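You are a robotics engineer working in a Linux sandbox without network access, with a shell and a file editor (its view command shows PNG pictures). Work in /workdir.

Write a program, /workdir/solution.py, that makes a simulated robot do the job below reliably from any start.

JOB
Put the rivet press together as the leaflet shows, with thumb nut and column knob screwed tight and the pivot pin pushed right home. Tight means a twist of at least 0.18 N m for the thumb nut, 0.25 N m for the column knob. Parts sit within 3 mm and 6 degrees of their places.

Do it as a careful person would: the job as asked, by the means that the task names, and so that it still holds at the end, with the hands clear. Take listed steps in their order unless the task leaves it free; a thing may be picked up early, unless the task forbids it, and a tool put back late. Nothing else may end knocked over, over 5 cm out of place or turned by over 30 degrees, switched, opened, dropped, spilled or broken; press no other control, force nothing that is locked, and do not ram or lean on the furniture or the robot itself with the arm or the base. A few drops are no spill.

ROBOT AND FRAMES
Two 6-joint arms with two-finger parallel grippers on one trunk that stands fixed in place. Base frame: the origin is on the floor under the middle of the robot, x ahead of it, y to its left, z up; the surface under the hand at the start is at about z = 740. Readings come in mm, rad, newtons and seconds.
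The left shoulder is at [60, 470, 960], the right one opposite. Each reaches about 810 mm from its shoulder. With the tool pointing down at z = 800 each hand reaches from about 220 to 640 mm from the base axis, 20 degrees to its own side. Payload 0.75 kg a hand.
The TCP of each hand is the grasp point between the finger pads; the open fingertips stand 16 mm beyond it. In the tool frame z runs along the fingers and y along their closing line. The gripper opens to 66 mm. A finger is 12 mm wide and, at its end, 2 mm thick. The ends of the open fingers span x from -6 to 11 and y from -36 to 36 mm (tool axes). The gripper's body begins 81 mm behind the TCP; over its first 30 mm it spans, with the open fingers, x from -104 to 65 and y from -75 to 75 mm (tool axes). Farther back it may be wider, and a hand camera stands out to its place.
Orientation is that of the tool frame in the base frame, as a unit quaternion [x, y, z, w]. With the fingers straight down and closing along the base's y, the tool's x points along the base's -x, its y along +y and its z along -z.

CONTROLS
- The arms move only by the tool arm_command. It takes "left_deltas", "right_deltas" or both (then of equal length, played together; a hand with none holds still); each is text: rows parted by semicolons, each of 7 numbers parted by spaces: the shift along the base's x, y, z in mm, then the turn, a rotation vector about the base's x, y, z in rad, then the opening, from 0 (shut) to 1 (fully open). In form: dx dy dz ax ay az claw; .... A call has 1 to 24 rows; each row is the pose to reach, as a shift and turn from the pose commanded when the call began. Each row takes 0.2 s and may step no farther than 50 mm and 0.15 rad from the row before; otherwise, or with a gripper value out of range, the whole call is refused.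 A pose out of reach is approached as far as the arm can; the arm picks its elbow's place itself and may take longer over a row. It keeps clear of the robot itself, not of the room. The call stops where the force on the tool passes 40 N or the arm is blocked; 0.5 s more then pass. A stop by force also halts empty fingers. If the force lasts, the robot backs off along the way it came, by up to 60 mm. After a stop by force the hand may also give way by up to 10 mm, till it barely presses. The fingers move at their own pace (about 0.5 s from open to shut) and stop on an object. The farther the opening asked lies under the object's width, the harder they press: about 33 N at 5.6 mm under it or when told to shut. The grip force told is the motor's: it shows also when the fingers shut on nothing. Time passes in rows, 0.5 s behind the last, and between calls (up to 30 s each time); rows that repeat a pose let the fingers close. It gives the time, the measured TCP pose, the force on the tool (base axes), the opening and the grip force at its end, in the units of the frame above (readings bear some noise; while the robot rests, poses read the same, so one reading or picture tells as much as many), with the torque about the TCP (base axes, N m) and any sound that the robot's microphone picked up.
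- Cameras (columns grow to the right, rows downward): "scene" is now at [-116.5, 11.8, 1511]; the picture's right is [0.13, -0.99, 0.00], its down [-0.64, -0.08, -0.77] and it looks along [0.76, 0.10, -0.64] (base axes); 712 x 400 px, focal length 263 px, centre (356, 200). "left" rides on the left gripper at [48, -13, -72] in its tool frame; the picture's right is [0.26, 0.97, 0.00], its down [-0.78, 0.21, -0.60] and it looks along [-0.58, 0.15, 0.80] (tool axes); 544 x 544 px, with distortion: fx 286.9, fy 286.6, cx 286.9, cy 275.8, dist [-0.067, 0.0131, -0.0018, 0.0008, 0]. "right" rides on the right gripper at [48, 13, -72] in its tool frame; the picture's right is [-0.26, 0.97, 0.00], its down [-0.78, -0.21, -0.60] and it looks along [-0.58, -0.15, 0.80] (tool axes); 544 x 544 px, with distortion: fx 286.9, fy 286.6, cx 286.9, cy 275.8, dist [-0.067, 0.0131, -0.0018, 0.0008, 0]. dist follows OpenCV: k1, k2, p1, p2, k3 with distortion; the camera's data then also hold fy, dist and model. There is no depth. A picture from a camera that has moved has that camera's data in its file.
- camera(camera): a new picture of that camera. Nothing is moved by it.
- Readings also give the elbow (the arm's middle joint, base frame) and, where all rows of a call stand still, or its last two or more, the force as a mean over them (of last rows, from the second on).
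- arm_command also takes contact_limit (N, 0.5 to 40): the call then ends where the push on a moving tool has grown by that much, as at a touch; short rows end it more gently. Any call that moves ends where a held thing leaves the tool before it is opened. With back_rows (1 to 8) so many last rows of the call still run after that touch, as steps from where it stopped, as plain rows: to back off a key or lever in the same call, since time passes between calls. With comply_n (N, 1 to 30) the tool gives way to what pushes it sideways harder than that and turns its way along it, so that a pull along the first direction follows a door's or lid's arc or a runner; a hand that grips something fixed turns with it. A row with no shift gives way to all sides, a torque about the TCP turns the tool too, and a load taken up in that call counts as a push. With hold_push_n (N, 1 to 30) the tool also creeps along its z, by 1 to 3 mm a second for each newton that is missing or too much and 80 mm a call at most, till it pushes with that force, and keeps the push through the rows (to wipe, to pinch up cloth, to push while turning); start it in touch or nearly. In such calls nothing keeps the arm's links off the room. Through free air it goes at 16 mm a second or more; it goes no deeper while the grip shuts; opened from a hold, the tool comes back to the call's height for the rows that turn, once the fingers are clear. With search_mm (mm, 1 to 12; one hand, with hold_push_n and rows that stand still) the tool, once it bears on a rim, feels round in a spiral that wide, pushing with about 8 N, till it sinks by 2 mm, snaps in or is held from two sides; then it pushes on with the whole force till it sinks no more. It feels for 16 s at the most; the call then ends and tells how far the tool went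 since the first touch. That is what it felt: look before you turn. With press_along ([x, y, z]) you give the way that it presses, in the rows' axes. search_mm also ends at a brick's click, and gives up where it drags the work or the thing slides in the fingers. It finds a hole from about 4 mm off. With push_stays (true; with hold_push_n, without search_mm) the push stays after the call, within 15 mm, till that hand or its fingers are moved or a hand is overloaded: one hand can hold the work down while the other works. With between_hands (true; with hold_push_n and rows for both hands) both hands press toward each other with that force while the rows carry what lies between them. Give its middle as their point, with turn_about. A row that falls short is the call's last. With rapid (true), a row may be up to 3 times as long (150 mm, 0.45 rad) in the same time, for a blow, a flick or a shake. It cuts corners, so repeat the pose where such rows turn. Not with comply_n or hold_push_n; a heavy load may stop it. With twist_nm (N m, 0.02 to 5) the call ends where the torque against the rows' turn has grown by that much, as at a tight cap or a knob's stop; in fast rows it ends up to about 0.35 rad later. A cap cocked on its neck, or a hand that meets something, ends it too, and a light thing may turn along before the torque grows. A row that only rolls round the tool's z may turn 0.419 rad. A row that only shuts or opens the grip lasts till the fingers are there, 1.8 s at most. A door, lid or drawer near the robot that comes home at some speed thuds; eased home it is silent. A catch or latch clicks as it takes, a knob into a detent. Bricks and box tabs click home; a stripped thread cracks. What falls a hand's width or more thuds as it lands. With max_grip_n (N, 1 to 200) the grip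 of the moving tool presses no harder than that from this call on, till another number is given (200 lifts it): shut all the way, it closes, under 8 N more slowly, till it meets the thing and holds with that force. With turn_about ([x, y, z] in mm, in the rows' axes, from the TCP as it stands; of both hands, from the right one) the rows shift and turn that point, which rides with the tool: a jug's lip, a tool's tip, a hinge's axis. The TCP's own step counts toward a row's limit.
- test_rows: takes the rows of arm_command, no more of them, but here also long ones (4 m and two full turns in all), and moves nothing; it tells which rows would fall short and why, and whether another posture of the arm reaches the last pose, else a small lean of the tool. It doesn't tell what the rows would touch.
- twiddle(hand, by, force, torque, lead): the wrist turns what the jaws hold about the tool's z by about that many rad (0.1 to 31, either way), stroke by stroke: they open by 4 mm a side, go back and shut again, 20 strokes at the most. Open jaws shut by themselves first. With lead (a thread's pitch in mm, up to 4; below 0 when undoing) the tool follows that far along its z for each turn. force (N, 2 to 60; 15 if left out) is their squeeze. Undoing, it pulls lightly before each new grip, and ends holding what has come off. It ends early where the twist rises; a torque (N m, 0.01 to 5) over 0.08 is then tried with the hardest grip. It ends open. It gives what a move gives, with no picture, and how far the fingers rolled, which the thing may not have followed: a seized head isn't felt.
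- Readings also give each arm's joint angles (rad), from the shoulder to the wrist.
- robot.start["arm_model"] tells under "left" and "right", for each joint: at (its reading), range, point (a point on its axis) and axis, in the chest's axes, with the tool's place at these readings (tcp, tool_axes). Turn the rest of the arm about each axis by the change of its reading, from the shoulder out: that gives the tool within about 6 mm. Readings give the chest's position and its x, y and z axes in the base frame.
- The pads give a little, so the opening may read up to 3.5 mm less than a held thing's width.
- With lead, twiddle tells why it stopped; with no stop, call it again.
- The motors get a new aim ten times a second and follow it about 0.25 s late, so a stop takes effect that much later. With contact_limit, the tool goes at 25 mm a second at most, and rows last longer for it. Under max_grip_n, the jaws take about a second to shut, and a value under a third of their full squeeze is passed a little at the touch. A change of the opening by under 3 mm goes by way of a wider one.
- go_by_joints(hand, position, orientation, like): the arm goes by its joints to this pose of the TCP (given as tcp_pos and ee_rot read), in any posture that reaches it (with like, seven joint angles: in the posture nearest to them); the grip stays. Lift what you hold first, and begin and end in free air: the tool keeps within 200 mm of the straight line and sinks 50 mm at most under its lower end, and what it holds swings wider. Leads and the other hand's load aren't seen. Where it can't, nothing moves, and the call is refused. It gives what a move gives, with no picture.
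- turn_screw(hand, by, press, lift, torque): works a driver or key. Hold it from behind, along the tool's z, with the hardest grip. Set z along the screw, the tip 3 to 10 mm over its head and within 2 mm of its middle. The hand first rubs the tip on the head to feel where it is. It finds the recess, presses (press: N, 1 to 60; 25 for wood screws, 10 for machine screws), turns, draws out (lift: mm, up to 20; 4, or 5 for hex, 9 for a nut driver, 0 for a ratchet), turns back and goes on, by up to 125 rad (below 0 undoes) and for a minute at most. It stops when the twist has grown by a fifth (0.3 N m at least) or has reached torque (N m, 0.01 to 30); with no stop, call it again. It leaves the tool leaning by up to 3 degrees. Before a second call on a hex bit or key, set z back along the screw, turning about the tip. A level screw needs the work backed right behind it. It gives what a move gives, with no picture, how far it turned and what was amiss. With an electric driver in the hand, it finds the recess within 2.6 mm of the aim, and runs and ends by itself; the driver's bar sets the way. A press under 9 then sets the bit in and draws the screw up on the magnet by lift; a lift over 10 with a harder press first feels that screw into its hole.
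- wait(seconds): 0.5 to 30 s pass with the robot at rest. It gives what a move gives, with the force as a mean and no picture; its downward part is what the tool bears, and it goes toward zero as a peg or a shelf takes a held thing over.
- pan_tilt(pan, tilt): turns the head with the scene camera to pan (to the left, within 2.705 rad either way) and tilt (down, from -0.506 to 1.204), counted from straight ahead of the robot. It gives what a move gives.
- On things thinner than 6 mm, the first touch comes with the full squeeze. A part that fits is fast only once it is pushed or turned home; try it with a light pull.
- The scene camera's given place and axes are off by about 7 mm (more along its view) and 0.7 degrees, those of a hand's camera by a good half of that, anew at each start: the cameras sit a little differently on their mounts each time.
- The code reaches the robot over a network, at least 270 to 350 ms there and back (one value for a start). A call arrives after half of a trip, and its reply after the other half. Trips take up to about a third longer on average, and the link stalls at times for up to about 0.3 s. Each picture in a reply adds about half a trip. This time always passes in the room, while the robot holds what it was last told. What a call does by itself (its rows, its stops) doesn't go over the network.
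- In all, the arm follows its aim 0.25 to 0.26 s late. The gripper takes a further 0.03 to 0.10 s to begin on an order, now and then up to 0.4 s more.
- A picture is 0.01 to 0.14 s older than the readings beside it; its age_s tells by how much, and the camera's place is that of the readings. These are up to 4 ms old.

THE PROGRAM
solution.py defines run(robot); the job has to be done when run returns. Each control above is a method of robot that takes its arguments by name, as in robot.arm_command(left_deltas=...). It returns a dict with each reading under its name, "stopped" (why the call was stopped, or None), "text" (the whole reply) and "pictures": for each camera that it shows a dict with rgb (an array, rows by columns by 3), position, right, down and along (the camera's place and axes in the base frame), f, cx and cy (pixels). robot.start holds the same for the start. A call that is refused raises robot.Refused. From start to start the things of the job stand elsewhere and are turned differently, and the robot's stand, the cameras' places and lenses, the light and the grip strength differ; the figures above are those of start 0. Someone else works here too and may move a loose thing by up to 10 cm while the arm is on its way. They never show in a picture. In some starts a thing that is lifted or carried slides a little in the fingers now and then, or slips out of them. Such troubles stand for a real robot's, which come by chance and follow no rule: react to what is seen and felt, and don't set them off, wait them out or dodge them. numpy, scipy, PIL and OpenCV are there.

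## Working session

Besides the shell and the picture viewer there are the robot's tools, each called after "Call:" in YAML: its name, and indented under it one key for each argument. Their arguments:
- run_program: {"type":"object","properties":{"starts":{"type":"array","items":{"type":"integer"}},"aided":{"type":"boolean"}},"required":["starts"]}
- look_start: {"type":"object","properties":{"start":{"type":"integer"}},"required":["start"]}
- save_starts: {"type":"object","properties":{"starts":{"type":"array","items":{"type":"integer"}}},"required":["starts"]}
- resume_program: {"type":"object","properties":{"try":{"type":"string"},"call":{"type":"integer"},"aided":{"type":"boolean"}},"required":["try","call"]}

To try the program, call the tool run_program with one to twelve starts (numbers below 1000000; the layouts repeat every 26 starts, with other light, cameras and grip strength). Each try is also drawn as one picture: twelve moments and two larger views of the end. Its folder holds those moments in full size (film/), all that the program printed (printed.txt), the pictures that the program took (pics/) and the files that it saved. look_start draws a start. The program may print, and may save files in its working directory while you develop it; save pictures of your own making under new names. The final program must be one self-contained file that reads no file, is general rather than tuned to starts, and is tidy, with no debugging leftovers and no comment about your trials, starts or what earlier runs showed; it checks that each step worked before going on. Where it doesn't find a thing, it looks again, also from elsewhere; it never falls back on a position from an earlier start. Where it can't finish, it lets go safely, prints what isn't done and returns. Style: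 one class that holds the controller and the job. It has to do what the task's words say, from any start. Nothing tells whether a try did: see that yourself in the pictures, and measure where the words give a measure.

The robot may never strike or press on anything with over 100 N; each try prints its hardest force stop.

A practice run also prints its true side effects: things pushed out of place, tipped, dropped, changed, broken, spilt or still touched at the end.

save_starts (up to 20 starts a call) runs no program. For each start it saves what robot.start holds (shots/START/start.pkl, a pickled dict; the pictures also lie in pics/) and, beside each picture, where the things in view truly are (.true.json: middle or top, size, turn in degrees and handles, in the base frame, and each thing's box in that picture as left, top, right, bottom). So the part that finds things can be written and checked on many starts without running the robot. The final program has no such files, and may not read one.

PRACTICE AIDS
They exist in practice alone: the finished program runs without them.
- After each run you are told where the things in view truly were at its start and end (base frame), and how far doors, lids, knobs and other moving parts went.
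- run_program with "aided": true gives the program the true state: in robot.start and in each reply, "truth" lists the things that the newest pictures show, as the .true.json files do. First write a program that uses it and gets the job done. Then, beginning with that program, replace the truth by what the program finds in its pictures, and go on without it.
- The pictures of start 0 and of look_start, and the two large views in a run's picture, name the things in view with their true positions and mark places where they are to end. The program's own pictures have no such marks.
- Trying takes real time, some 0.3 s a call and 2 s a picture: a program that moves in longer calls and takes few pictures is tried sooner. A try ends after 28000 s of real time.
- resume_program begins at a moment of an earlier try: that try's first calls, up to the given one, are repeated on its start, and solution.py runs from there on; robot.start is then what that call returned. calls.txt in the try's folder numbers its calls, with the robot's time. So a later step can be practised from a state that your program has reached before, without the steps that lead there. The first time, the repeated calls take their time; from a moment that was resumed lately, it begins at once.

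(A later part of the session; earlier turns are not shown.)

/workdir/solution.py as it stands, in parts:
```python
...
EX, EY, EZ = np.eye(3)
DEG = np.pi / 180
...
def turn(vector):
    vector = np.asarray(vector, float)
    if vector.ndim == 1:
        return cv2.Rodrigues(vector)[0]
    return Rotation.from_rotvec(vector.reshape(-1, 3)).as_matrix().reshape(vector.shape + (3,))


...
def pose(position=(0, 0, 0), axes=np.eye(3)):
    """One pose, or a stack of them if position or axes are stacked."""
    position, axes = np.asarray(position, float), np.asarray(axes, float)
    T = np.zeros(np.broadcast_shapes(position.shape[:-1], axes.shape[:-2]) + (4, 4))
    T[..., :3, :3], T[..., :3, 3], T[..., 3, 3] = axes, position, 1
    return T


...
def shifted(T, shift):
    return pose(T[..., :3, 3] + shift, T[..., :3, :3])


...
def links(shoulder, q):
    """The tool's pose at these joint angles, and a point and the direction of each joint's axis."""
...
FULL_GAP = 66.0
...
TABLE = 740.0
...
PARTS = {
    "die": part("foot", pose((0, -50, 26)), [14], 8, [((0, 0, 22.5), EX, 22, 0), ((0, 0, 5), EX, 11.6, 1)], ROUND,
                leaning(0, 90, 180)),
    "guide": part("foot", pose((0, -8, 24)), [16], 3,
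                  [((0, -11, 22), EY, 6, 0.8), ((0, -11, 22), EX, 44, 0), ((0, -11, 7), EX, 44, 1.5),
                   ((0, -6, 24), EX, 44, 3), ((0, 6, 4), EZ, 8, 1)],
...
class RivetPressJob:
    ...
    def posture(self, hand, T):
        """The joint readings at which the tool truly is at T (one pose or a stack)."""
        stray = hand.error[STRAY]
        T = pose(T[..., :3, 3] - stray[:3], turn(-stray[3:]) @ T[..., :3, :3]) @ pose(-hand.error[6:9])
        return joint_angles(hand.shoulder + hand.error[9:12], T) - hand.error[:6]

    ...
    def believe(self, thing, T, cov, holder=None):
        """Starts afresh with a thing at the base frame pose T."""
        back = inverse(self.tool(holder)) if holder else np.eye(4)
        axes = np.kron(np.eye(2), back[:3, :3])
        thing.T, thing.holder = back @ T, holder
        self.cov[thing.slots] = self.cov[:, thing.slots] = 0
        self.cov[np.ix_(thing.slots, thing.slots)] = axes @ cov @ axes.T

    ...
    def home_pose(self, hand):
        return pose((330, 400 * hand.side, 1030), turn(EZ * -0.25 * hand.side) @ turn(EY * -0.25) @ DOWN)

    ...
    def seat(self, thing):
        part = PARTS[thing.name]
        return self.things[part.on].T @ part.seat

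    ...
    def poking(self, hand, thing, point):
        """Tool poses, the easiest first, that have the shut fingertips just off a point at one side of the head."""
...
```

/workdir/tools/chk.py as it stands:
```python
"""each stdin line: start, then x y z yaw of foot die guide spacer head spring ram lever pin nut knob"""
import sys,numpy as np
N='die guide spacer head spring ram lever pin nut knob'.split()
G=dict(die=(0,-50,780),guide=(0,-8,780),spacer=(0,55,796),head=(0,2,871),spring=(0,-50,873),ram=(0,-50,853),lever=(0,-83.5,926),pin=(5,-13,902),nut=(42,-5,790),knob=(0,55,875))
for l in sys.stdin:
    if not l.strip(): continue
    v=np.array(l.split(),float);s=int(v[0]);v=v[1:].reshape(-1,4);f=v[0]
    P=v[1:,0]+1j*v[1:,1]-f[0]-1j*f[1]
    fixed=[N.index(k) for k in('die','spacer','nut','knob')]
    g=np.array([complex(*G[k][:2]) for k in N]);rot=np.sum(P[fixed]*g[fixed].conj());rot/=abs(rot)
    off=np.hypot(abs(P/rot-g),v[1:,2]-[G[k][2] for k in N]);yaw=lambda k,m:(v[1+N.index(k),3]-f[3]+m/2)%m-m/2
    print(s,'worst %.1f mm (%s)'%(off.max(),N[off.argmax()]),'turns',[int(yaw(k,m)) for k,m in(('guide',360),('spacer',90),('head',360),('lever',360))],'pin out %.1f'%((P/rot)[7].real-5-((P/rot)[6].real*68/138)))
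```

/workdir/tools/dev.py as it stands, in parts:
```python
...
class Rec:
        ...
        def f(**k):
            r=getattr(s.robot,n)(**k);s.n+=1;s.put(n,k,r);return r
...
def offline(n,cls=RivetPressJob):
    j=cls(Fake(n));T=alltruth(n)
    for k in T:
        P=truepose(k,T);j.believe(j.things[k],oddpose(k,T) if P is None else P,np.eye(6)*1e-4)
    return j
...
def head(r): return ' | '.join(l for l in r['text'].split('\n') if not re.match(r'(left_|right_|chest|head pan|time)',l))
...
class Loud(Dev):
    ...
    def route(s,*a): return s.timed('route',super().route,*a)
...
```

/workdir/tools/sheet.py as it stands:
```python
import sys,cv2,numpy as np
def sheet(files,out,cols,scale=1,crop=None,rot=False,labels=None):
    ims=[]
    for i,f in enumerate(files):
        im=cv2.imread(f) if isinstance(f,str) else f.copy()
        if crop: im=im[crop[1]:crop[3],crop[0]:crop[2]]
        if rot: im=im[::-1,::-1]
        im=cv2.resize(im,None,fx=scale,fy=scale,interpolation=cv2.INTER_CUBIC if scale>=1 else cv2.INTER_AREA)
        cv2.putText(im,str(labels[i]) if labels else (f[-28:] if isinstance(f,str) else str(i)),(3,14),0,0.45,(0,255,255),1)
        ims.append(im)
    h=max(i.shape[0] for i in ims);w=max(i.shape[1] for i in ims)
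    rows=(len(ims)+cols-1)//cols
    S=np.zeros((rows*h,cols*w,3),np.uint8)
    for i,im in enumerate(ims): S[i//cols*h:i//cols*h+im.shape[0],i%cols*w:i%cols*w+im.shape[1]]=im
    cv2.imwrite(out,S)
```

```bash
cd /workdir
python3 tools/chk.py <<E
142 330 -101 805 -75 282 -114 780 -37 322 -103 780 -75 383 -87 796 105 332 -100 871 -75 281 -113 873 178 282 -113 853 137 250 -124 926 -73 318 -109 902 -165 336 -143 790 -84 383 -87 875 179
143 318 -103 805 -64 273 -124 780 -165 311 -106 780 -64 367 -79 796 26 319 -103 871 -64 272 -126 873 -18 272 -125 853 149 243 -141 926 -63 308 -114 902 -154 331 -143 790 66 367 -79 875 -179
144 321 116 805 -106 273 129 780 -57 313 118 780 -106 374 100 796 -18 323 117 871 -108 273 133 873 -82 274 132 853 13 242 142 926 -107 307 116 902 162 305 77 790 -32 374 101 875 60
145 319 113 805 -103 271 124 780 -78 311 116 780 -103 373 101 796 77 321 113 871 -103 270 125 873 -71 271 124 853 -157 238 132 926 -102 305 111 902 166 305 73 790 10 373 101 875 54
146 317 91 805 -98 268 98 780 -41 310 92 780 -98 372 84 796 -99 319 92 871 -99 268 100 873 -157 268 100 853 41 235 105 926 -99 303 89 902 171 307 51 790 93 372 84 875 -20
148 326 -105 805 -64 281 -127 780 -158 319 -108 780 -64 376 -81 796 -64 328 -105 871 -64 281 -128 873 -60 281 -128 853 114 252 -142 926 -64 317 -116 902 -154 340 -145 790 -27 376 -81 875 65
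E
sed -n 1325,1467p solution.py; sed -n 1871,1945p solution.py; grep -n "^STRAIGHT\|^RIGHT_HOME\|^PATIENCE" solution.py; tail -60 runs/052_start144/calls.txt | tr '\n' ';'
```

```text
142 worst 1.7 mm (lever) turns [0, 0, 0, 2] pin out -1.2
143 worst 1.9 mm (lever) turns [0, 0, 0, 1] pin out -0.3
144 worst 3.4 mm (lever) turns [0, -2, -2, -1] pin out 0.5
145 worst 1.3 mm (guide) turns [0, 0, 0, 1] pin out 0.4
146 worst 3.3 mm (lever) turns [0, -1, -1, -1] pin out 0.4
148 worst 1.3 mm (lever) turns [0, 0, 0, 0] pin out 0.4
    def obstacles(self, hand, *without):
        """What a hand has to keep clear of: things, the seats of lost parts, the robot's platform and the other arm."""
        mate, lost = self.other(hand), [self.things[name] for name in set(self.begun) & set(self.missing())]
        seats = [(thing.body, self.seat(thing)) for thing in lost if PARTS[thing.name].on not in self.missing()]
        return Record(bodies=self.standing(hand.load, *without) + seats + [(PLATFORM, pose())],
                      arms=[self.arm_shape(mate, mate.q, mate.gap)])

    def arm_shape(self, hand, q, gap):
        tool = self.tool(hand, q)
        shoulder, _, elbow, wrist = links(hand.shoulder, q + hand.error[:6]).points[:4]
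        return Record(tool=tool, solids=hand_solids(tool, gap),
                      bones=np.vstack([np.linspace(shoulder, elbow, 9), np.linspace(elbow, wrist, 9)]))

    def room(self, hand, T, gap, obstacles, cargo=None, enough=20.0):
        """The least clearance (up to `enough`) of the hand at T and of cargo, given as points of the tool frame."""
        points, berth = hand_skin(gap)
        if cargo is not None:
            points, berth = np.vstack([points, cargo]), np.r_[berth, np.zeros(len(cargo))]
        bones = links(hand.shoulder, self.posture(hand, T) + hand.error[:6]).points[2:4]
        points, berth = np.vstack([apply(T, points), np.linspace(*bones, 9)]), np.r_[berth, np.full(9, 45.0)]
        least = min(enough, (points[:, 2] - berth).min() - TABLE)
        low, high = (points - berth[:, None]).min(0) - enough, (points + berth[:, None]).max(0) + enough
        for body, place in obstacles.bodies:
            middle, half = apply(place, body.middle), np.abs(place[:3, :3]) @ body.bounds.half
            if least > 0 and np.all(middle + half > low) and np.all(middle - half < high):
                least = min(least, (body_distance(body, place, points, enough + berth) - berth).min())
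        for arm in obstacles.arms if least > 0 else ():
            least = min(least, (cdist(points, arm.bones).min(1) - berth).min() - 60)
            near = cdist(points, [apply(arm.tool, (0, 0, -70))])[:, 0] < 190 + berth
            for part, place in arm.solids if near.any() else ():
                distance = solid_distance(part, apply(inverse(place), points[near]))
                least = min(least, (distance - berth[near]).min() - 12)
        return least

    def cargo(self, hand):
        return apply(hand.load.T, hand.load.body.skin) if hand.load else None

    def passable(self, hand, a, b, obstacles, berth):
        """Whether the hand can go from posture a to b by its joints; near a and b it may be as close as there."""
        gap, cargo = max(hand.gap, hand.opening), self.cargo(hand)
        ends = [self.room(hand, self.tool(hand, q), gap, obstacles, cargo) for q in (a, b)]
        length = np.abs(b - a) @ (550, 550, 400, 200, 220, 110) * 0.6
        share = (np.arange(int(length / 14) + 1) + 0.5) / (int(length / 14) + 1)
        for t in np.random.default_rng(0).permutation(share):
            needed = min(berth, ends[0] - 1 + 0.1 * t * length, ends[1] - 1 + 0.1 * (1 - t) * length)
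            q = a + t * (b - a)
            if b[1] < a[1] - 0.02 and shoulder_reserve(q, self.mass(hand)) < 0.2:
                return False
            if self.room(hand, self.tool(hand, q), gap, obstacles, cargo) < needed:
                return False
        return True

    def lifted(self, hand, q, height):
        """Postures above the given one, drawn toward the shoulder as far as reach demands."""
        T = self.tool(hand, q)
        inward = unit((hand.shoulder - T[:3, 3]) * (1, 1, 0))
        options = self.posture(hand, shifted(T, height * EZ + np.outer(np.linspace(0, height, 6), inward)))
        return list(options[np.isfinite(strain(options))][:1])

    def home_pose(self, hand):
        return pose((330, 400 * hand.side, 1030), turn(EZ * -0.25 * hand.side) @ turn(EY * -0.25) @ DOWN)

    def route(self, hand, goal):
        """Postures that lead to the goal posture clear of everything, or None."""
        obstacles, start = self.obstacles(hand), hand.q
        home = self.posture(hand, self.home_pose(hand))
        ways = [[]]
        for height in (50, 110, 190):
            up, down = self.lifted(hand, start, height), self.lifted(hand, goal, height)
            ways += [up, down, up + down]
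        for height in (0, 60, 130):
            ways.append(self.lifted(hand, start, height) + [home] + self.lifted(hand, goal, height))
        random = np.random.default_rng(1)
        for _ in range(60):
            ways.append([q + random.normal(size=6) * (0.1, 0.15, 0.2, 0.1, 0.15, 0.1) - (0, 0.15, 0, 0, 0, 0)
                         for q in (start, (start + goal) / 2, goal)])
        gap, cargo = max(hand.gap, hand.opening), self.cargo(hand)
        for berth in (18, 9):
            for way in ways:
                stops = [start] + way + [goal]
                if (all(np.isfinite(strain(q)) and self.room(hand, self.tool(hand, q), gap, obstacles, cargo) >= berth
                        for q in way)
                        and all(self.passable(hand, a, b, obstacles, berth) for a, b in zip(stops, stops[1:]))):
                    return stops
        return None

    def travel(self, hand, T):
        """Moves the hand to T on a way that is clear."""
        goal = self.posture(hand, T)
        stops = self.route(hand, goal) if np.isfinite(strain(goal, 0.1)) else None
        if stops is None:
            raise Setback("there is no clear way for the " + hand.name + " hand")
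        path = []
        for a, b in zip(stops, stops[1:]):
            way = difference(self.tool(hand, b), self.tool(hand, a))
            count = int(max(norm(way[:3]) / 30, norm(way[3:]) / 0.11, np.abs(b - a).max() / 0.11)) + 2
            t = np.arange(1, count + 1)[:, None] / count
            path.extend(a + (b - a) * (t - 0.6 * np.sin(2 * np.pi * t) / (2 * np.pi)))
        self.expect_free(self.follow(hand, path + [goal]))

    def go_home(self, hand):
        home = self.home_pose(hand)
        if norm(difference(home, self.tool(hand))[:3]) > 30:
            if not self.route(hand, self.posture(hand, home)):
                self.draw_back(hand)
            self.travel(hand, home)

    # ------------------------------------------------------------ choosing where to look from

    def sighting(self, hand, target, heading, dip, distance, roll=0.0):
        """Tool poses from which the camera sees the target just clear of the fingertips."""
        heading, dip, distance, roll = np.broadcast_arrays(heading, dip, distance, roll)
        ray = spun(EZ, heading) @ spun(EY, dip)
        camera = ray @ spun(EX, roll) @ spun(EY, -0.12) @ pose(axes=np.array([EY, EZ, EX]).T)
        return shifted(camera, target - distance[..., None] * ray[..., :3, 0]) @ inverse(hand.mount)

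    def viewpoints(self, hand, points, cost, obstacles, others, screens=()):
        """Tool poses that show most of the points, by rising cost(heading, dip, distance)."""
        grid = [a.ravel() for a in np.meshgrid(np.arange(-180, 180, 12) * DEG, np.array([8, 18, 30, 44, 60, 75]) * DEG,
                                               [115, 140, 170, 210, 260, 320], [-0.5, -0.25, 0, 0.25, 0.5])]
        poses = self.sighting(hand, points.mean(0), *grid)
        costs = strain(self.posture(hand, poses)) + cost(*grid[:3]) + 0.5 * grid[3] ** 2
        queue = [(costs[i], i, False) for i in np.argsort(costs) if np.isfinite(costs[i])]
        shown = {}
        while queue:
            price, i, checked = heapq.heappop(queue)
            if not checked:
                if i // 5 not in shown:
                    shown[i // 5] = in_the_open((poses[i] @ hand.mount)[:3, 3], points, others, screens).mean()
                heapq.heappush(queue, (price + 4 * (1 - shown[i // 5]), i, True))
            elif self.room(hand, poses[i], FULL_GAP, obstacles) >= 16:
                yield poses[i]

    def go_to_first(self, hand, poses):
        """Travels to the first of a few poses to which there is a way."""
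        for T in islice(poses, 6):
            if self.route(hand, self.posture(hand, T)):
                return self.travel(hand, T)
        raise Setback("there is no way to a place to look from")

    def nearer_hand(self, thing):
        return self.hands[int(self.seat(thing)[1, 3] < 0)]

    def station(self, hand, leg, height):
        """The tool pose that holds the part at a height over its seat."""
        thing = hand.load
        return self.carrying(hand, shifted(self.seat(thing) @ leg.turn, height * self.way_out(thing)))

    def misfit(self, thing, leg):
        """Height of a part's leading end over its seat, its sideways miss there and its turn from it."""
        seat, T, way = self.seat(thing) @ leg.turn, self.place(thing), self.way_out(thing)
        lead = apply(inverse(leg.turn), PARTS[thing.name].lead)
        off = apply(T, lead) - apply(seat, lead)
        return float(off @ way), off - (off @ way) * way, difference(T, seat)[3:]

    def watch(self, hand, points, poses):
        """Brings the other camera to where it sees the points from the side and leaves this hand its poses."""
        mate, sight = self.other(hand), unit(points.mean(0) - self.camera(hand)[:3, 3])

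        def cost(heading, dip, distance):
            ray = np.stack([np.cos(heading) * np.cos(dip), np.sin(heading) * np.cos(dip), -np.sin(dip)], -1)
            return 1.5 * (ray @ sight) ** 2 + 1.5 * (dip - 0.3) ** 2 + distance / 120

        obstacles = self.obstacles(mate)
        obstacles.arms += [self.arm_shape(hand, self.posture(hand, T), hand.gap + SPARE) for T in poses]
        self.go_to_first(mate, self.viewpoints(mate, points, cost, obstacles, self.standing(),
                                               hand_solids(self.tool(hand), hand.gap)))

    def hover(self, hand, leg):
        """Holds the part a little over where it goes in, with the other camera on it."""
        thing, part = hand.load, PARTS[hand.load.name]
        if part.twist:
            rolls = self.posture(hand, self.carrying(hand, self.seat(thing) @ part.twins))[:, 5]
            leg.turn = part.twins[np.abs(rolls + STROKE - 0.1).argmin()]
        self.travel(hand, self.station(hand, leg, part.depth + 25))
        self.slide(hand, self.station(hand, leg, part.depth + 11), 4)
        seated = self.station(hand, leg, leg.stop.drop)
        poses = [seated, seated @ pose(-RUN_UP * EZ)] + list(seated @ ROUND[::3] if part.twist else ())
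        near = thing.body.point[cdist(thing.body.point, [apply(inverse(leg.turn), part.lead)])[:, 0] < 32]
        self.watch(hand, apply(self.place(thing), near[::len(near) // 40 + 1]), poses)

    def unsettle_press(self, times):
        for name in ["foot"] + self.mounted:
            self.unsettle(self.things[name], times)

    def check_press(self, views):
        """Makes sure that no part put on since the last screwed one is gone, if the pictures should show it plainly."""
        loose = takewhile(lambda name: not PARTS[name].twist, self.mounted[::-1])
        for thing in [self.things[name] for name in loose if not PARTS[name].slack]:
            fits = [view.fits[thing.name] for view in views if view.fits.get(thing.name)]
            if any(fit.share > 0.5 for fit in fits) and all(fit.match < 0.3 for fit in fits):
                self.unsettle(thing, 1)
                if not (any([self.measure(view, thing) for view in views]) and self.seated(thing)):
                    self.forget(thing)
                    raise Setback("the " + thing.name + " has left its seat")
        if not any(view.seen & {"foot", *self.mounted} for view in views):
            self.sighted(views[-1].hand, self.things["foot"])

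    def refit(self, views, thing):
        """Takes a held part to have slipped farther than was allowed for, if the pictures then fit clearly better."""
        T, tool = self.place(thing), self.tool(thing.holder)
        spread = lever_arm(T[:3, 3] - apply(tool, PAD)) @ np.kron(np.eye(2), tool[:3, :3]) * GRIP_DOUBT
        for view in views:
            view.T = self.camera(view.hand)
        near, far = (fit_pose(views, thing.body, T, times ** 2 * spread @ spread.T, self.standing(thing))
                     for times in (0.3, 4))
        if near and far and far.match > near.match + 0.04:
            self.believe(thing, far.T, 4 * far.cov, thing.holder)

    def review(self, hand, leg, doubt=0.7):
        """Looks at the held part with both cameras; returns its height over its seat."""
        self.unsettle_press(0.25 * doubt)
        views = [self.check_load(hand, doubt), self.look(self.other(hand))]
        self.check_press(views)
        self.refit(views, hand.load)
        return self.misfit(hand.load, leg)[0]

    def centred(self, hand, leg, height):
1002:PATIENCE = 20  # how many steps in a row may bring no further part onto the press
1003:RIGHT_HOME = 1.0  # how far the pin may seem to stand out
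1004:STRAIGHT = 1.3  # how far the ram may be left to the side of the die
848 1819.1 s arm_command;849 1821.1 s arm_command;850 1824.9 s arm_command;851 1825.3 s camera;852 1826.2 s camera;853 1828.5 s arm_command;854 1830.0 s arm_command;855 1831.4 s arm_command;856 1831.7 s camera;857 1832.6 s camera;858 1835.5 s arm_command;859 1841.2 s arm_command;860 1841.5 s camera;861 1842.6 s camera;862 1849.2 s arm_command;863 1849.5 s camera;864 1850.5 s camera;865 1854.1 s arm_command;866 1855.7 s arm_command;867 1857.4 s arm_command;868 1859.0 s arm_command;869 1860.7 s arm_command;870 1862.1 s arm_command;871 1862.4 s camera;872 1863.5 s camera;873 1865.4 s arm_command;874 1866.9 s arm_command;875 1869.3 s arm_command;876 1869.6 s camera;877 1870.7 s camera;878 1875.4 s arm_command;879 1880.0 s arm_command;880 1884.6 s arm_command;881 1891.0 s arm_command;882 1891.3 s camera;883 1892.5 s camera;884 1895.0 s arm_command;885 1895.3 s camera;886 1896.4 s camera;887 1898.3 s arm_command;888 1898.6 s camera;889 1899.7 s camera;890 1901.6 s arm_command;891 1901.9 s camera;892 1902.9 s camera;893 1904.8 s arm_command;894 1905.2 s camera;895 1906.3 s camera;896 1908.3 s arm_command;897 1911.1 s arm_command;898 1911.4 s camera;899 1912.4 s camera;900 1916.6 s arm_command;901 1918.0 s arm_command;902 1922.7 s arm_command;903 1924.7 s arm_command;904 1926.9 s arm_command;905 1928.9 s arm_command;906 1930.9 s arm_command;907 1932.7 s arm_command;
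```

View /workdir/runs/052_start144/film.png

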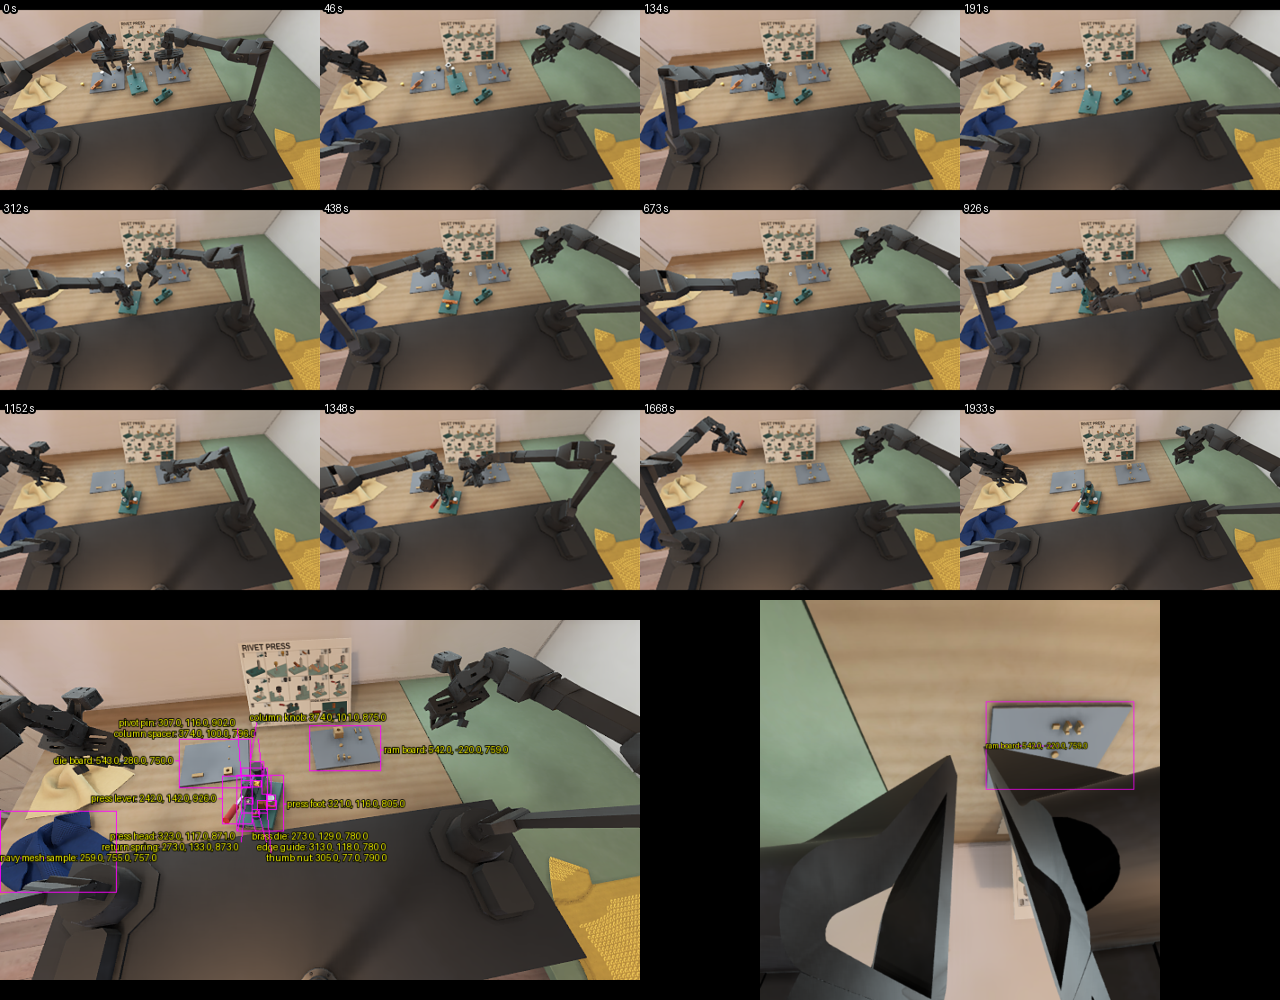

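```bash
cd /workdir; mkdir -p data; cat > data/ends.txt <<E
147 332 105 805 -103 283 117 780 -12 324 107 780 -103 386 92 796 77 334 105 871 -104 283 118 873 -45 284 117 853 64 251 125 926 -103 317 103 902 -14 317 65 790 147 385 92 875 156
149 315 -101 805 -64 270 -123 780 -66 307 -105 780 -65 365 -78 796 -64 317 -101 871 -64 270 -124 873 -4 270 -124 853 45 240 -138 926 -64 305 -112 902 -154 328 -141 790 58 364 -78 875 -111
150 309 -97 805 -69 263 -115 780 -136 303 -100 780 -69 361 -78 796 21 311 -97 871 -69 263 -115 873 21 263 -116 853 54 231 -128 926 -69 298 -107 902 -159 320 -138 790 132 361 -78 875 -177
152 320 126 805 -94 270 130 780 176 312 126 780 -94 374 122 796 176 321 126 871 -94 269 129 873 147 269 129 853 116 236 133 926 -94 306 122 902 -3 312 85 790 123 374 122 875 -94
154 309 -106 805 -74 261 -120 780 -132 301 -109 780 -74 362 -91 796 105 310 -105 871 -74 259 -119 873 175 260 -119 853 -131 228 -130 926 -73 297 -114 902 -164 316 -148 790 121 362 -91 875 -44
155 322 -108 805 -67 276 -127 780 -146 315 -111 780 -68 373 -87 796 113 324 -108 871 -67 277 -128 873 -31 276 -128 853 25 246 -141 926 -67 312 -119 902 -157 334 -149 790 -25 373 -87 875 -127
142 330 -101 805 -75 282 -114 780 -37 322 -103 780 -75 383 -87 796 105 332 -100 871 -75 281 -113 873 178 282 -113 853 137 250 -124 926 -73 318 -109 902 -165 336 -143 790 -84 383 -87 875 179
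143 318 -103 805 -64 273 -124 780 -165 311 -106 780 -64 367 -79 796 26 319 -103 871 -64 272 -126 873 -18 272 -125 853 149 243 -141 926 -63 308 -114 902 -154 331 -143 790 66 367 -79 875 -179
144 321 116 805 -106 273 129 780 -57 313 118 780 -106 374 100 796 -18 323 117 871 -108 273 133 873 -82 274 132 853 13 242 142 926 -107 307 116 902 162 305 77 790 -32 374 101 875 60
145 319 113 805 -103 271 124 780 -78 311 116 780 -103 373 101 796 77 321 113 871 -103 270 125 873 -71 271 124 853 -157 238 132 926 -102 305 111 902 166 305 73 790 10 373 101 875 54
146 317 91 805 -98 268 98 780 -41 310 92 780 -98 372 84 796 -99 319 92 871 -99 268 100 873 -157 268 100 853 41 235 105 926 -99 303 89 902 171 307 51 790 93 372 84 875 -20
148 326 -105 805 -64 281 -127 780 -158 319 -108 780 -64 376 -81 796 -64 328 -105 871 -64 281 -128 873 -60 281 -128 853 114 252 -142 926 -64 317 -116 902 -154 340 -145 790 -27 376 -81 875 65
E
python3 - <<'E'
s=open('tools/chk.py').read()
s=s.replace("'pin out %.1f'%((P/rot)[7].real-5-((P/rot)[6].real*68/138)))","'pin out %.1f'%((P/rot)[7].real-5-((P/rot)[6].real*68/138)),'side: spring %.1f ram %.1f lever %.1f'%tuple((P/rot)[4:7].real),'y %.0f'%f[1])")
open('tools/chk.py','w').write(s)
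E
python3 tools/chk.py < data/ends.txt
cat > /tmp/pk.py <<'E'
import sys;sys.path[:0]=['/workdir/tools']
from dev import *
def built(j,x,y,yaw,sw=0):
    F=pose((x,y,TABLE),turn(EZ*yaw*DEG));j.believe(j.things['foot'],F,np.eye(6)*1e-4)
    for n in PARTS:
        T=j.seat(j.things[n])
        if n=='head': T=T@pose((0,52.5,0),turn(EZ*sw*DEG))@pose((0,-52.5,0))
        j.believe(j.things[n],T,np.eye(6)*1e-4)
    j.mounted=list(PARTS)
    for h in j.hands:
        h.q=j.posture(h,j.home_pose(h));h.read=links(h.shoulder,h.q).tool
if __name__=='__main__':
  j=offline(14)
  for x,y,yaw in [(321,116,-106),(317,91,-98),(319,113,-103),(332,105,-103),(320,126,-94),(313,141,-113),(313,107,-115),(330,-101,-75),(315,-101,-64),(323,-119,-82)]:
    built(j,x,y,yaw,-2)
    for side in(-1,1):
        h=j.hands[int(side>0)];h.opening=0;head=j.things['head'];inward=-side*head.T[:3,0]
        P=list(j.poking(h,head,np.array([side*18,-55,19])))
        print(x,y,yaw,h.name,'poses',len(P),'routes',[bool(j.route(h,j.posture(h,shifted(T,-25*inward)))) for T in P[:3]],flush=True)
        h.opening=FULL_GAP
E
python3 /tmp/pk.py; sed -n 498,600p solution.py
```

```text
147 worst 1.2 mm (spring) turns [0, 0, -1, 0] pin out 0.6 side: spring -1.0 ram -0.3 lever -0.2 y 105
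149 worst 1.7 mm (spring) turns [-1, 0, 0, 0] pin out -0.1 side: spring 1.7 ram 1.7 lever 1.6 y -101
150 worst 1.5 mm (ram) turns [0, 0, 0, 0] pin out -0.2 side: spring 0.6 ram 1.5 lever 1.5 y -97
152 worst 1.4 mm (spring) turns [0, 0, 0, 0] pin out 0.4 side: spring 0.9 ram 0.9 lever -0.6 y 126
154 worst 2.1 mm (spring) turns [0, -1, 0, 1] pin out -1.0 side: spring -1.3 ram -1.0 lever 0.8 y -106
155 worst 1.5 mm (lever) turns [-1, 0, 0, 0] pin out 0.7 side: spring 1.2 ram 0.9 lever 1.4 y -108
142 worst 1.7 mm (lever) turns [0, 0, 0, 2] pin out -1.2 side: spring -1.0 ram -0.7 lever 1.6 y -101
143 worst 1.9 mm (lever) turns [0, 0, 0, 1] pin out -0.3 side: spring 0.9 ram -0.0 lever 1.9 y -103
144 worst 3.4 mm (lever) turns [0, -2, -2, -1] pin out 0.5 side: spring -3.2 ram -2.5 lever -3.4 y 116
145 worst 1.3 mm (guide) turns [0, 0, 0, 1] pin out 0.4 side: spring -1.0 ram -0.3 lever -0.9 y 113
146 worst 3.3 mm (lever) turns [0, -1, -1, -1] pin out 0.4 side: spring -2.6 ram -2.6 lever -3.2 y 91
148 worst 1.3 mm (lever) turns [0, 0, 0, 0] pin out 0.4 side: spring 1.1 ram 1.1 lever 1.1 y -105
321 116 -106 left poses 64 routes [True, True, True]
321 116 -106 right poses 18 routes [True, True, True]
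317 91 -98 left poses 52 routes [True, True, True]
317 91 -98 right poses 23 routes [True, True, True]
319 113 -103 left poses 56 routes [True, True, True]
319 113 -103 right poses 19 routes [True, True, True]
332 105 -103 left poses 56 routes [True, True, True]
332 105 -103 right poses 19 routes [True, True, True]
320 126 -94 left poses 53 routes [True, True, True]
320 126 -94 right poses 36 routes [True, True, True]
313 141 -113 left poses 73 routes [True, True, True]
313 141 -113 right poses 24 routes [True, True, True]
313 107 -115 left poses 73 routes [True, True, True]
313 107 -115 right poses 23 routes [True, True, True]
330 -101 -75 left poses 26 routes [True, True, True]
330 -101 -75 right poses 49 routes [True, True, True]
315 -101 -64 left poses 24 routes [True, True, True]
315 -101 -64 right poses 66 routes [True, True, True]
323 -119 -82 left poses 43 routes [True, True, True]
323 -119 -82 right poses 44 routes [True, True, True]
JOINT_SAG = np.array([0.0, -18.0, -6.0, 0.0, -3.0, 0.0]) / 1000  # how far its aim has to lead it against its weight
STEADY_BEND = 1.1  # an elbow that is straighter than this makes the hand unsteady
SHOULDER_TORQUE, GRAVITY = 11.7, 9.81
DOWN = np.diag([-1.0, 1.0, -1.0])


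def links(shoulder, q):
    """The tool's pose at these joint angles, and a point and the direction of each joint's axis."""
    waist = turn(EZ * q[0])
    elbow = shoulder + waist @ turn(EY * q[1]) @ UPPER_ARM
    forearm = waist @ turn(EY * (q[1] + q[2] - np.pi / 2))
    wrist = elbow + FOREARM * forearm[:, 0]
    pitched = forearm @ turn(EX * q[3]) @ turn(EY * q[4])
    return Record(tool=pose(wrist + TOOL_LENGTH * pitched[:, 0], pitched @ turn(EX * q[5]) @ FLANGE),
                  points=np.array([shoulder, shoulder, elbow, wrist, wrist, wrist]),
                  axes=np.array([EZ, waist[:, 1], waist[:, 1], forearm[:, 0], pitched[:, 1], pitched[:, 0]]))


def joint_angles(shoulder, T):
    """Joint angles for one tool pose or a stack; out of reach the elbow comes out stretched."""
    x, y, z = np.moveaxis(T[..., :3, 3] - TOOL_LENGTH * T[..., :3, 2] - shoulder, -1, 0)
    upper, crank = norm(UPPER_ARM), np.arctan2(UPPER_ARM[0], UPPER_ARM[2])
    waist = np.arctan2(y, x)
    bend = np.arccos(np.clip((x * x + y * y + z * z - upper ** 2 - FOREARM ** 2) / (2 * upper * FOREARM), -1, 1))
    lean = np.arctan2(np.hypot(x, y), z) - np.arctan2(FOREARM * np.sin(bend), upper + FOREARM * np.cos(bend))
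    M = (spun(EY, np.pi / 2 - lean - bend) @ spun(EZ, -waist) @ T)[..., :3, :3] @ FLANGE.T
    return np.stack([waist, lean - crank, bend + crank, np.arctan2(M[..., 1, 0], -M[..., 2, 0]),
                     np.arccos(np.clip(M[..., 0, 0], -1, 1)), np.arctan2(M[..., 0, 1], M[..., 0, 2])], -1)


def strain(q, leeway=0.0):
    """How awkward a posture is: 0 at ease, growing toward the limits, high beyond them and inf beyond the leeway."""
    margin = np.minimum(q - JOINTS_LOW, JOINTS_HIGH - q)
    cost = (np.maximum(1 - margin / 0.35, 0) ** 2).sum(-1) + 0.15 * q[..., 3] ** 2 + 0.03 * q[..., 5] ** 2
    cost = cost + 48 * np.maximum(0.75 - q[..., 2], 0) ** 2 + (margin.min(-1) < 0) * (6 - 30 * margin.min(-1))
    return np.where((margin + leeway).min(-1) > 0, cost, np.inf)


def shoulder_reserve(q, mass):
    """How much more torque (N m) the shoulder has than it needs to raise the arm with a load, for a stack too."""
    lean, slope = q[..., 1], q[..., 1] + q[..., 2] - np.pi / 2
    elbow = UPPER_ARM[2] * np.sin(lean) + UPPER_ARM[0] * np.cos(lean)
    wrist = elbow + FOREARM * np.cos(slope)
    outward = np.cos(slope) * np.cos(q[..., 4]) - np.sin(slope) * np.sin(q[..., 4]) * np.cos(q[..., 3])
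    tool = wrist + TOOL_LENGTH * outward
    return SHOULDER_TORQUE - (0.75 * elbow + 0.6 * wrist + (0.6 + mass) * tool) * GRAVITY / 1000


def leverage(arm, point):
    """How a point of the tool moves and turns with each joint (6 x 6)."""
    return np.c_[cross(arm.axes, point - arm.points), arm.axes].T


# ---------------------------------------------------------------- hands

FULL_GAP = 66.0
PAD = np.array([2.7, 0.0, 12.0])  # where the fingers pinch, in the tool frame
FINGERTIP = np.array([2.7, 0.0, 16.5])
LEFT_CAMERA = pose((48.2, -12.75, -71.9), turn(turn_vector([[0.2557, -0.776, -0.5768], [0.9668, 0.2052, 0.1528],
                                                            [0, -0.5966, 0.8025]])))
RIGHT_CAMERA = np.diag([1, -1, 1, 1.0]) @ LEFT_CAMERA @ np.diag([-1, 1, 1, 1.0])
# A finger's straight edges and its solids, with the jaws shut; the other finger is its mirror image.
FINGER_LINES = np.array([[(7.5, 0.0, 16.8), (-2.1, 0.0, 16.5)], [(-2.2, 0.0, 15.8), (-26.1, 6.6, -50.6)],
                         [(7.6, 1.8, 17.8), (17.6, 23.1, -31.8)], [(1.6, 1.9, -0.8), (-17.4, 7.0, -54.0)]])
FINGER = [solid(corners) for corners in (
    [(7.6, 0, 16.5), (-2.2, 0, 16.5), (7.6, 1.6, 16.5), (-2.2, 1.6, 16.5), (-27.5, 7, -50), (-25.5, 7, -57),
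     (17.5, 6, -36), (16.5, 25, -32), (17.5, 8, -58)],
    [(17.5, 6, -36), (16.5, 25, -32), (26.5, 6, -47), (28.5, 7, -53), (24.5, 7, -59), (24.5, 28, -45),
     (26.5, 28, -52), (22.5, 28, -58)],
    [(19.5, 7, -56), (-19.5, 7, -56), (19.5, 7, -80), (-19.5, 7, -80), (19.5, 28, -56), (19.5, 28, -80)])]
# The rail, the camera, the housing on the back of the hand and the wrist.
PALM = [solid([(x, y, z) for x in xs for y in ys for z in zs]) for xs, ys, zs in (
    ((-23, 23), (-76, 76), (-100, -70)), ((23, 65), (-26, 26), (-105, -69)), ((-105, -23), (-25, 25), (-140, -84)),
    ((-40, 40), (-42, 42), (-225, -100)))]


def skin_of(solids):
    """Points on the solids of a hand, closest together toward the fingertips."""
    weights = np.array([(i, j, 32 - i - j) for i in range(33) for j in range(33 - i)]) / 32
    points = np.vstack([s.corners for s in solids] + [weights @ face for s in solids for face in s.faces])
    cell = np.select([points[:, 2] > -4, points[:, 2] > -40, points[:, 2] > -68], [3.0, 6.0, 10.0], 15.0)
    first = np.unique(np.c_[np.floor(points / cell[:, None]), cell], axis=0, return_index=True)[1]
    return points[first]


FINGER_SKIN, PALM_SKIN = skin_of(FINGER), skin_of(PALM)


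def finger_frames(gap):
    return [pose(EY * side * gap / 2, np.diag([1, side, 1])) for side in (1, -1)]


def hand_skin(gap):
    """Points on the hand (tool frame), and the extra berth that each needs for its distance from the pads."""
    points = np.vstack([apply(T, FINGER_SKIN) for T in finger_frames(gap)] + [PALM_SKIN])
    return points, 0.05 * np.maximum(PAD[2] - 10 - points[:, 2], 0)


def hand_solids(tool, gap):
    return [(s, tool @ T) for T in finger_frames(gap) for s in FINGER] + [(s, tool) for s in PALM]


def mask_fingers(view, tool, gap):
```

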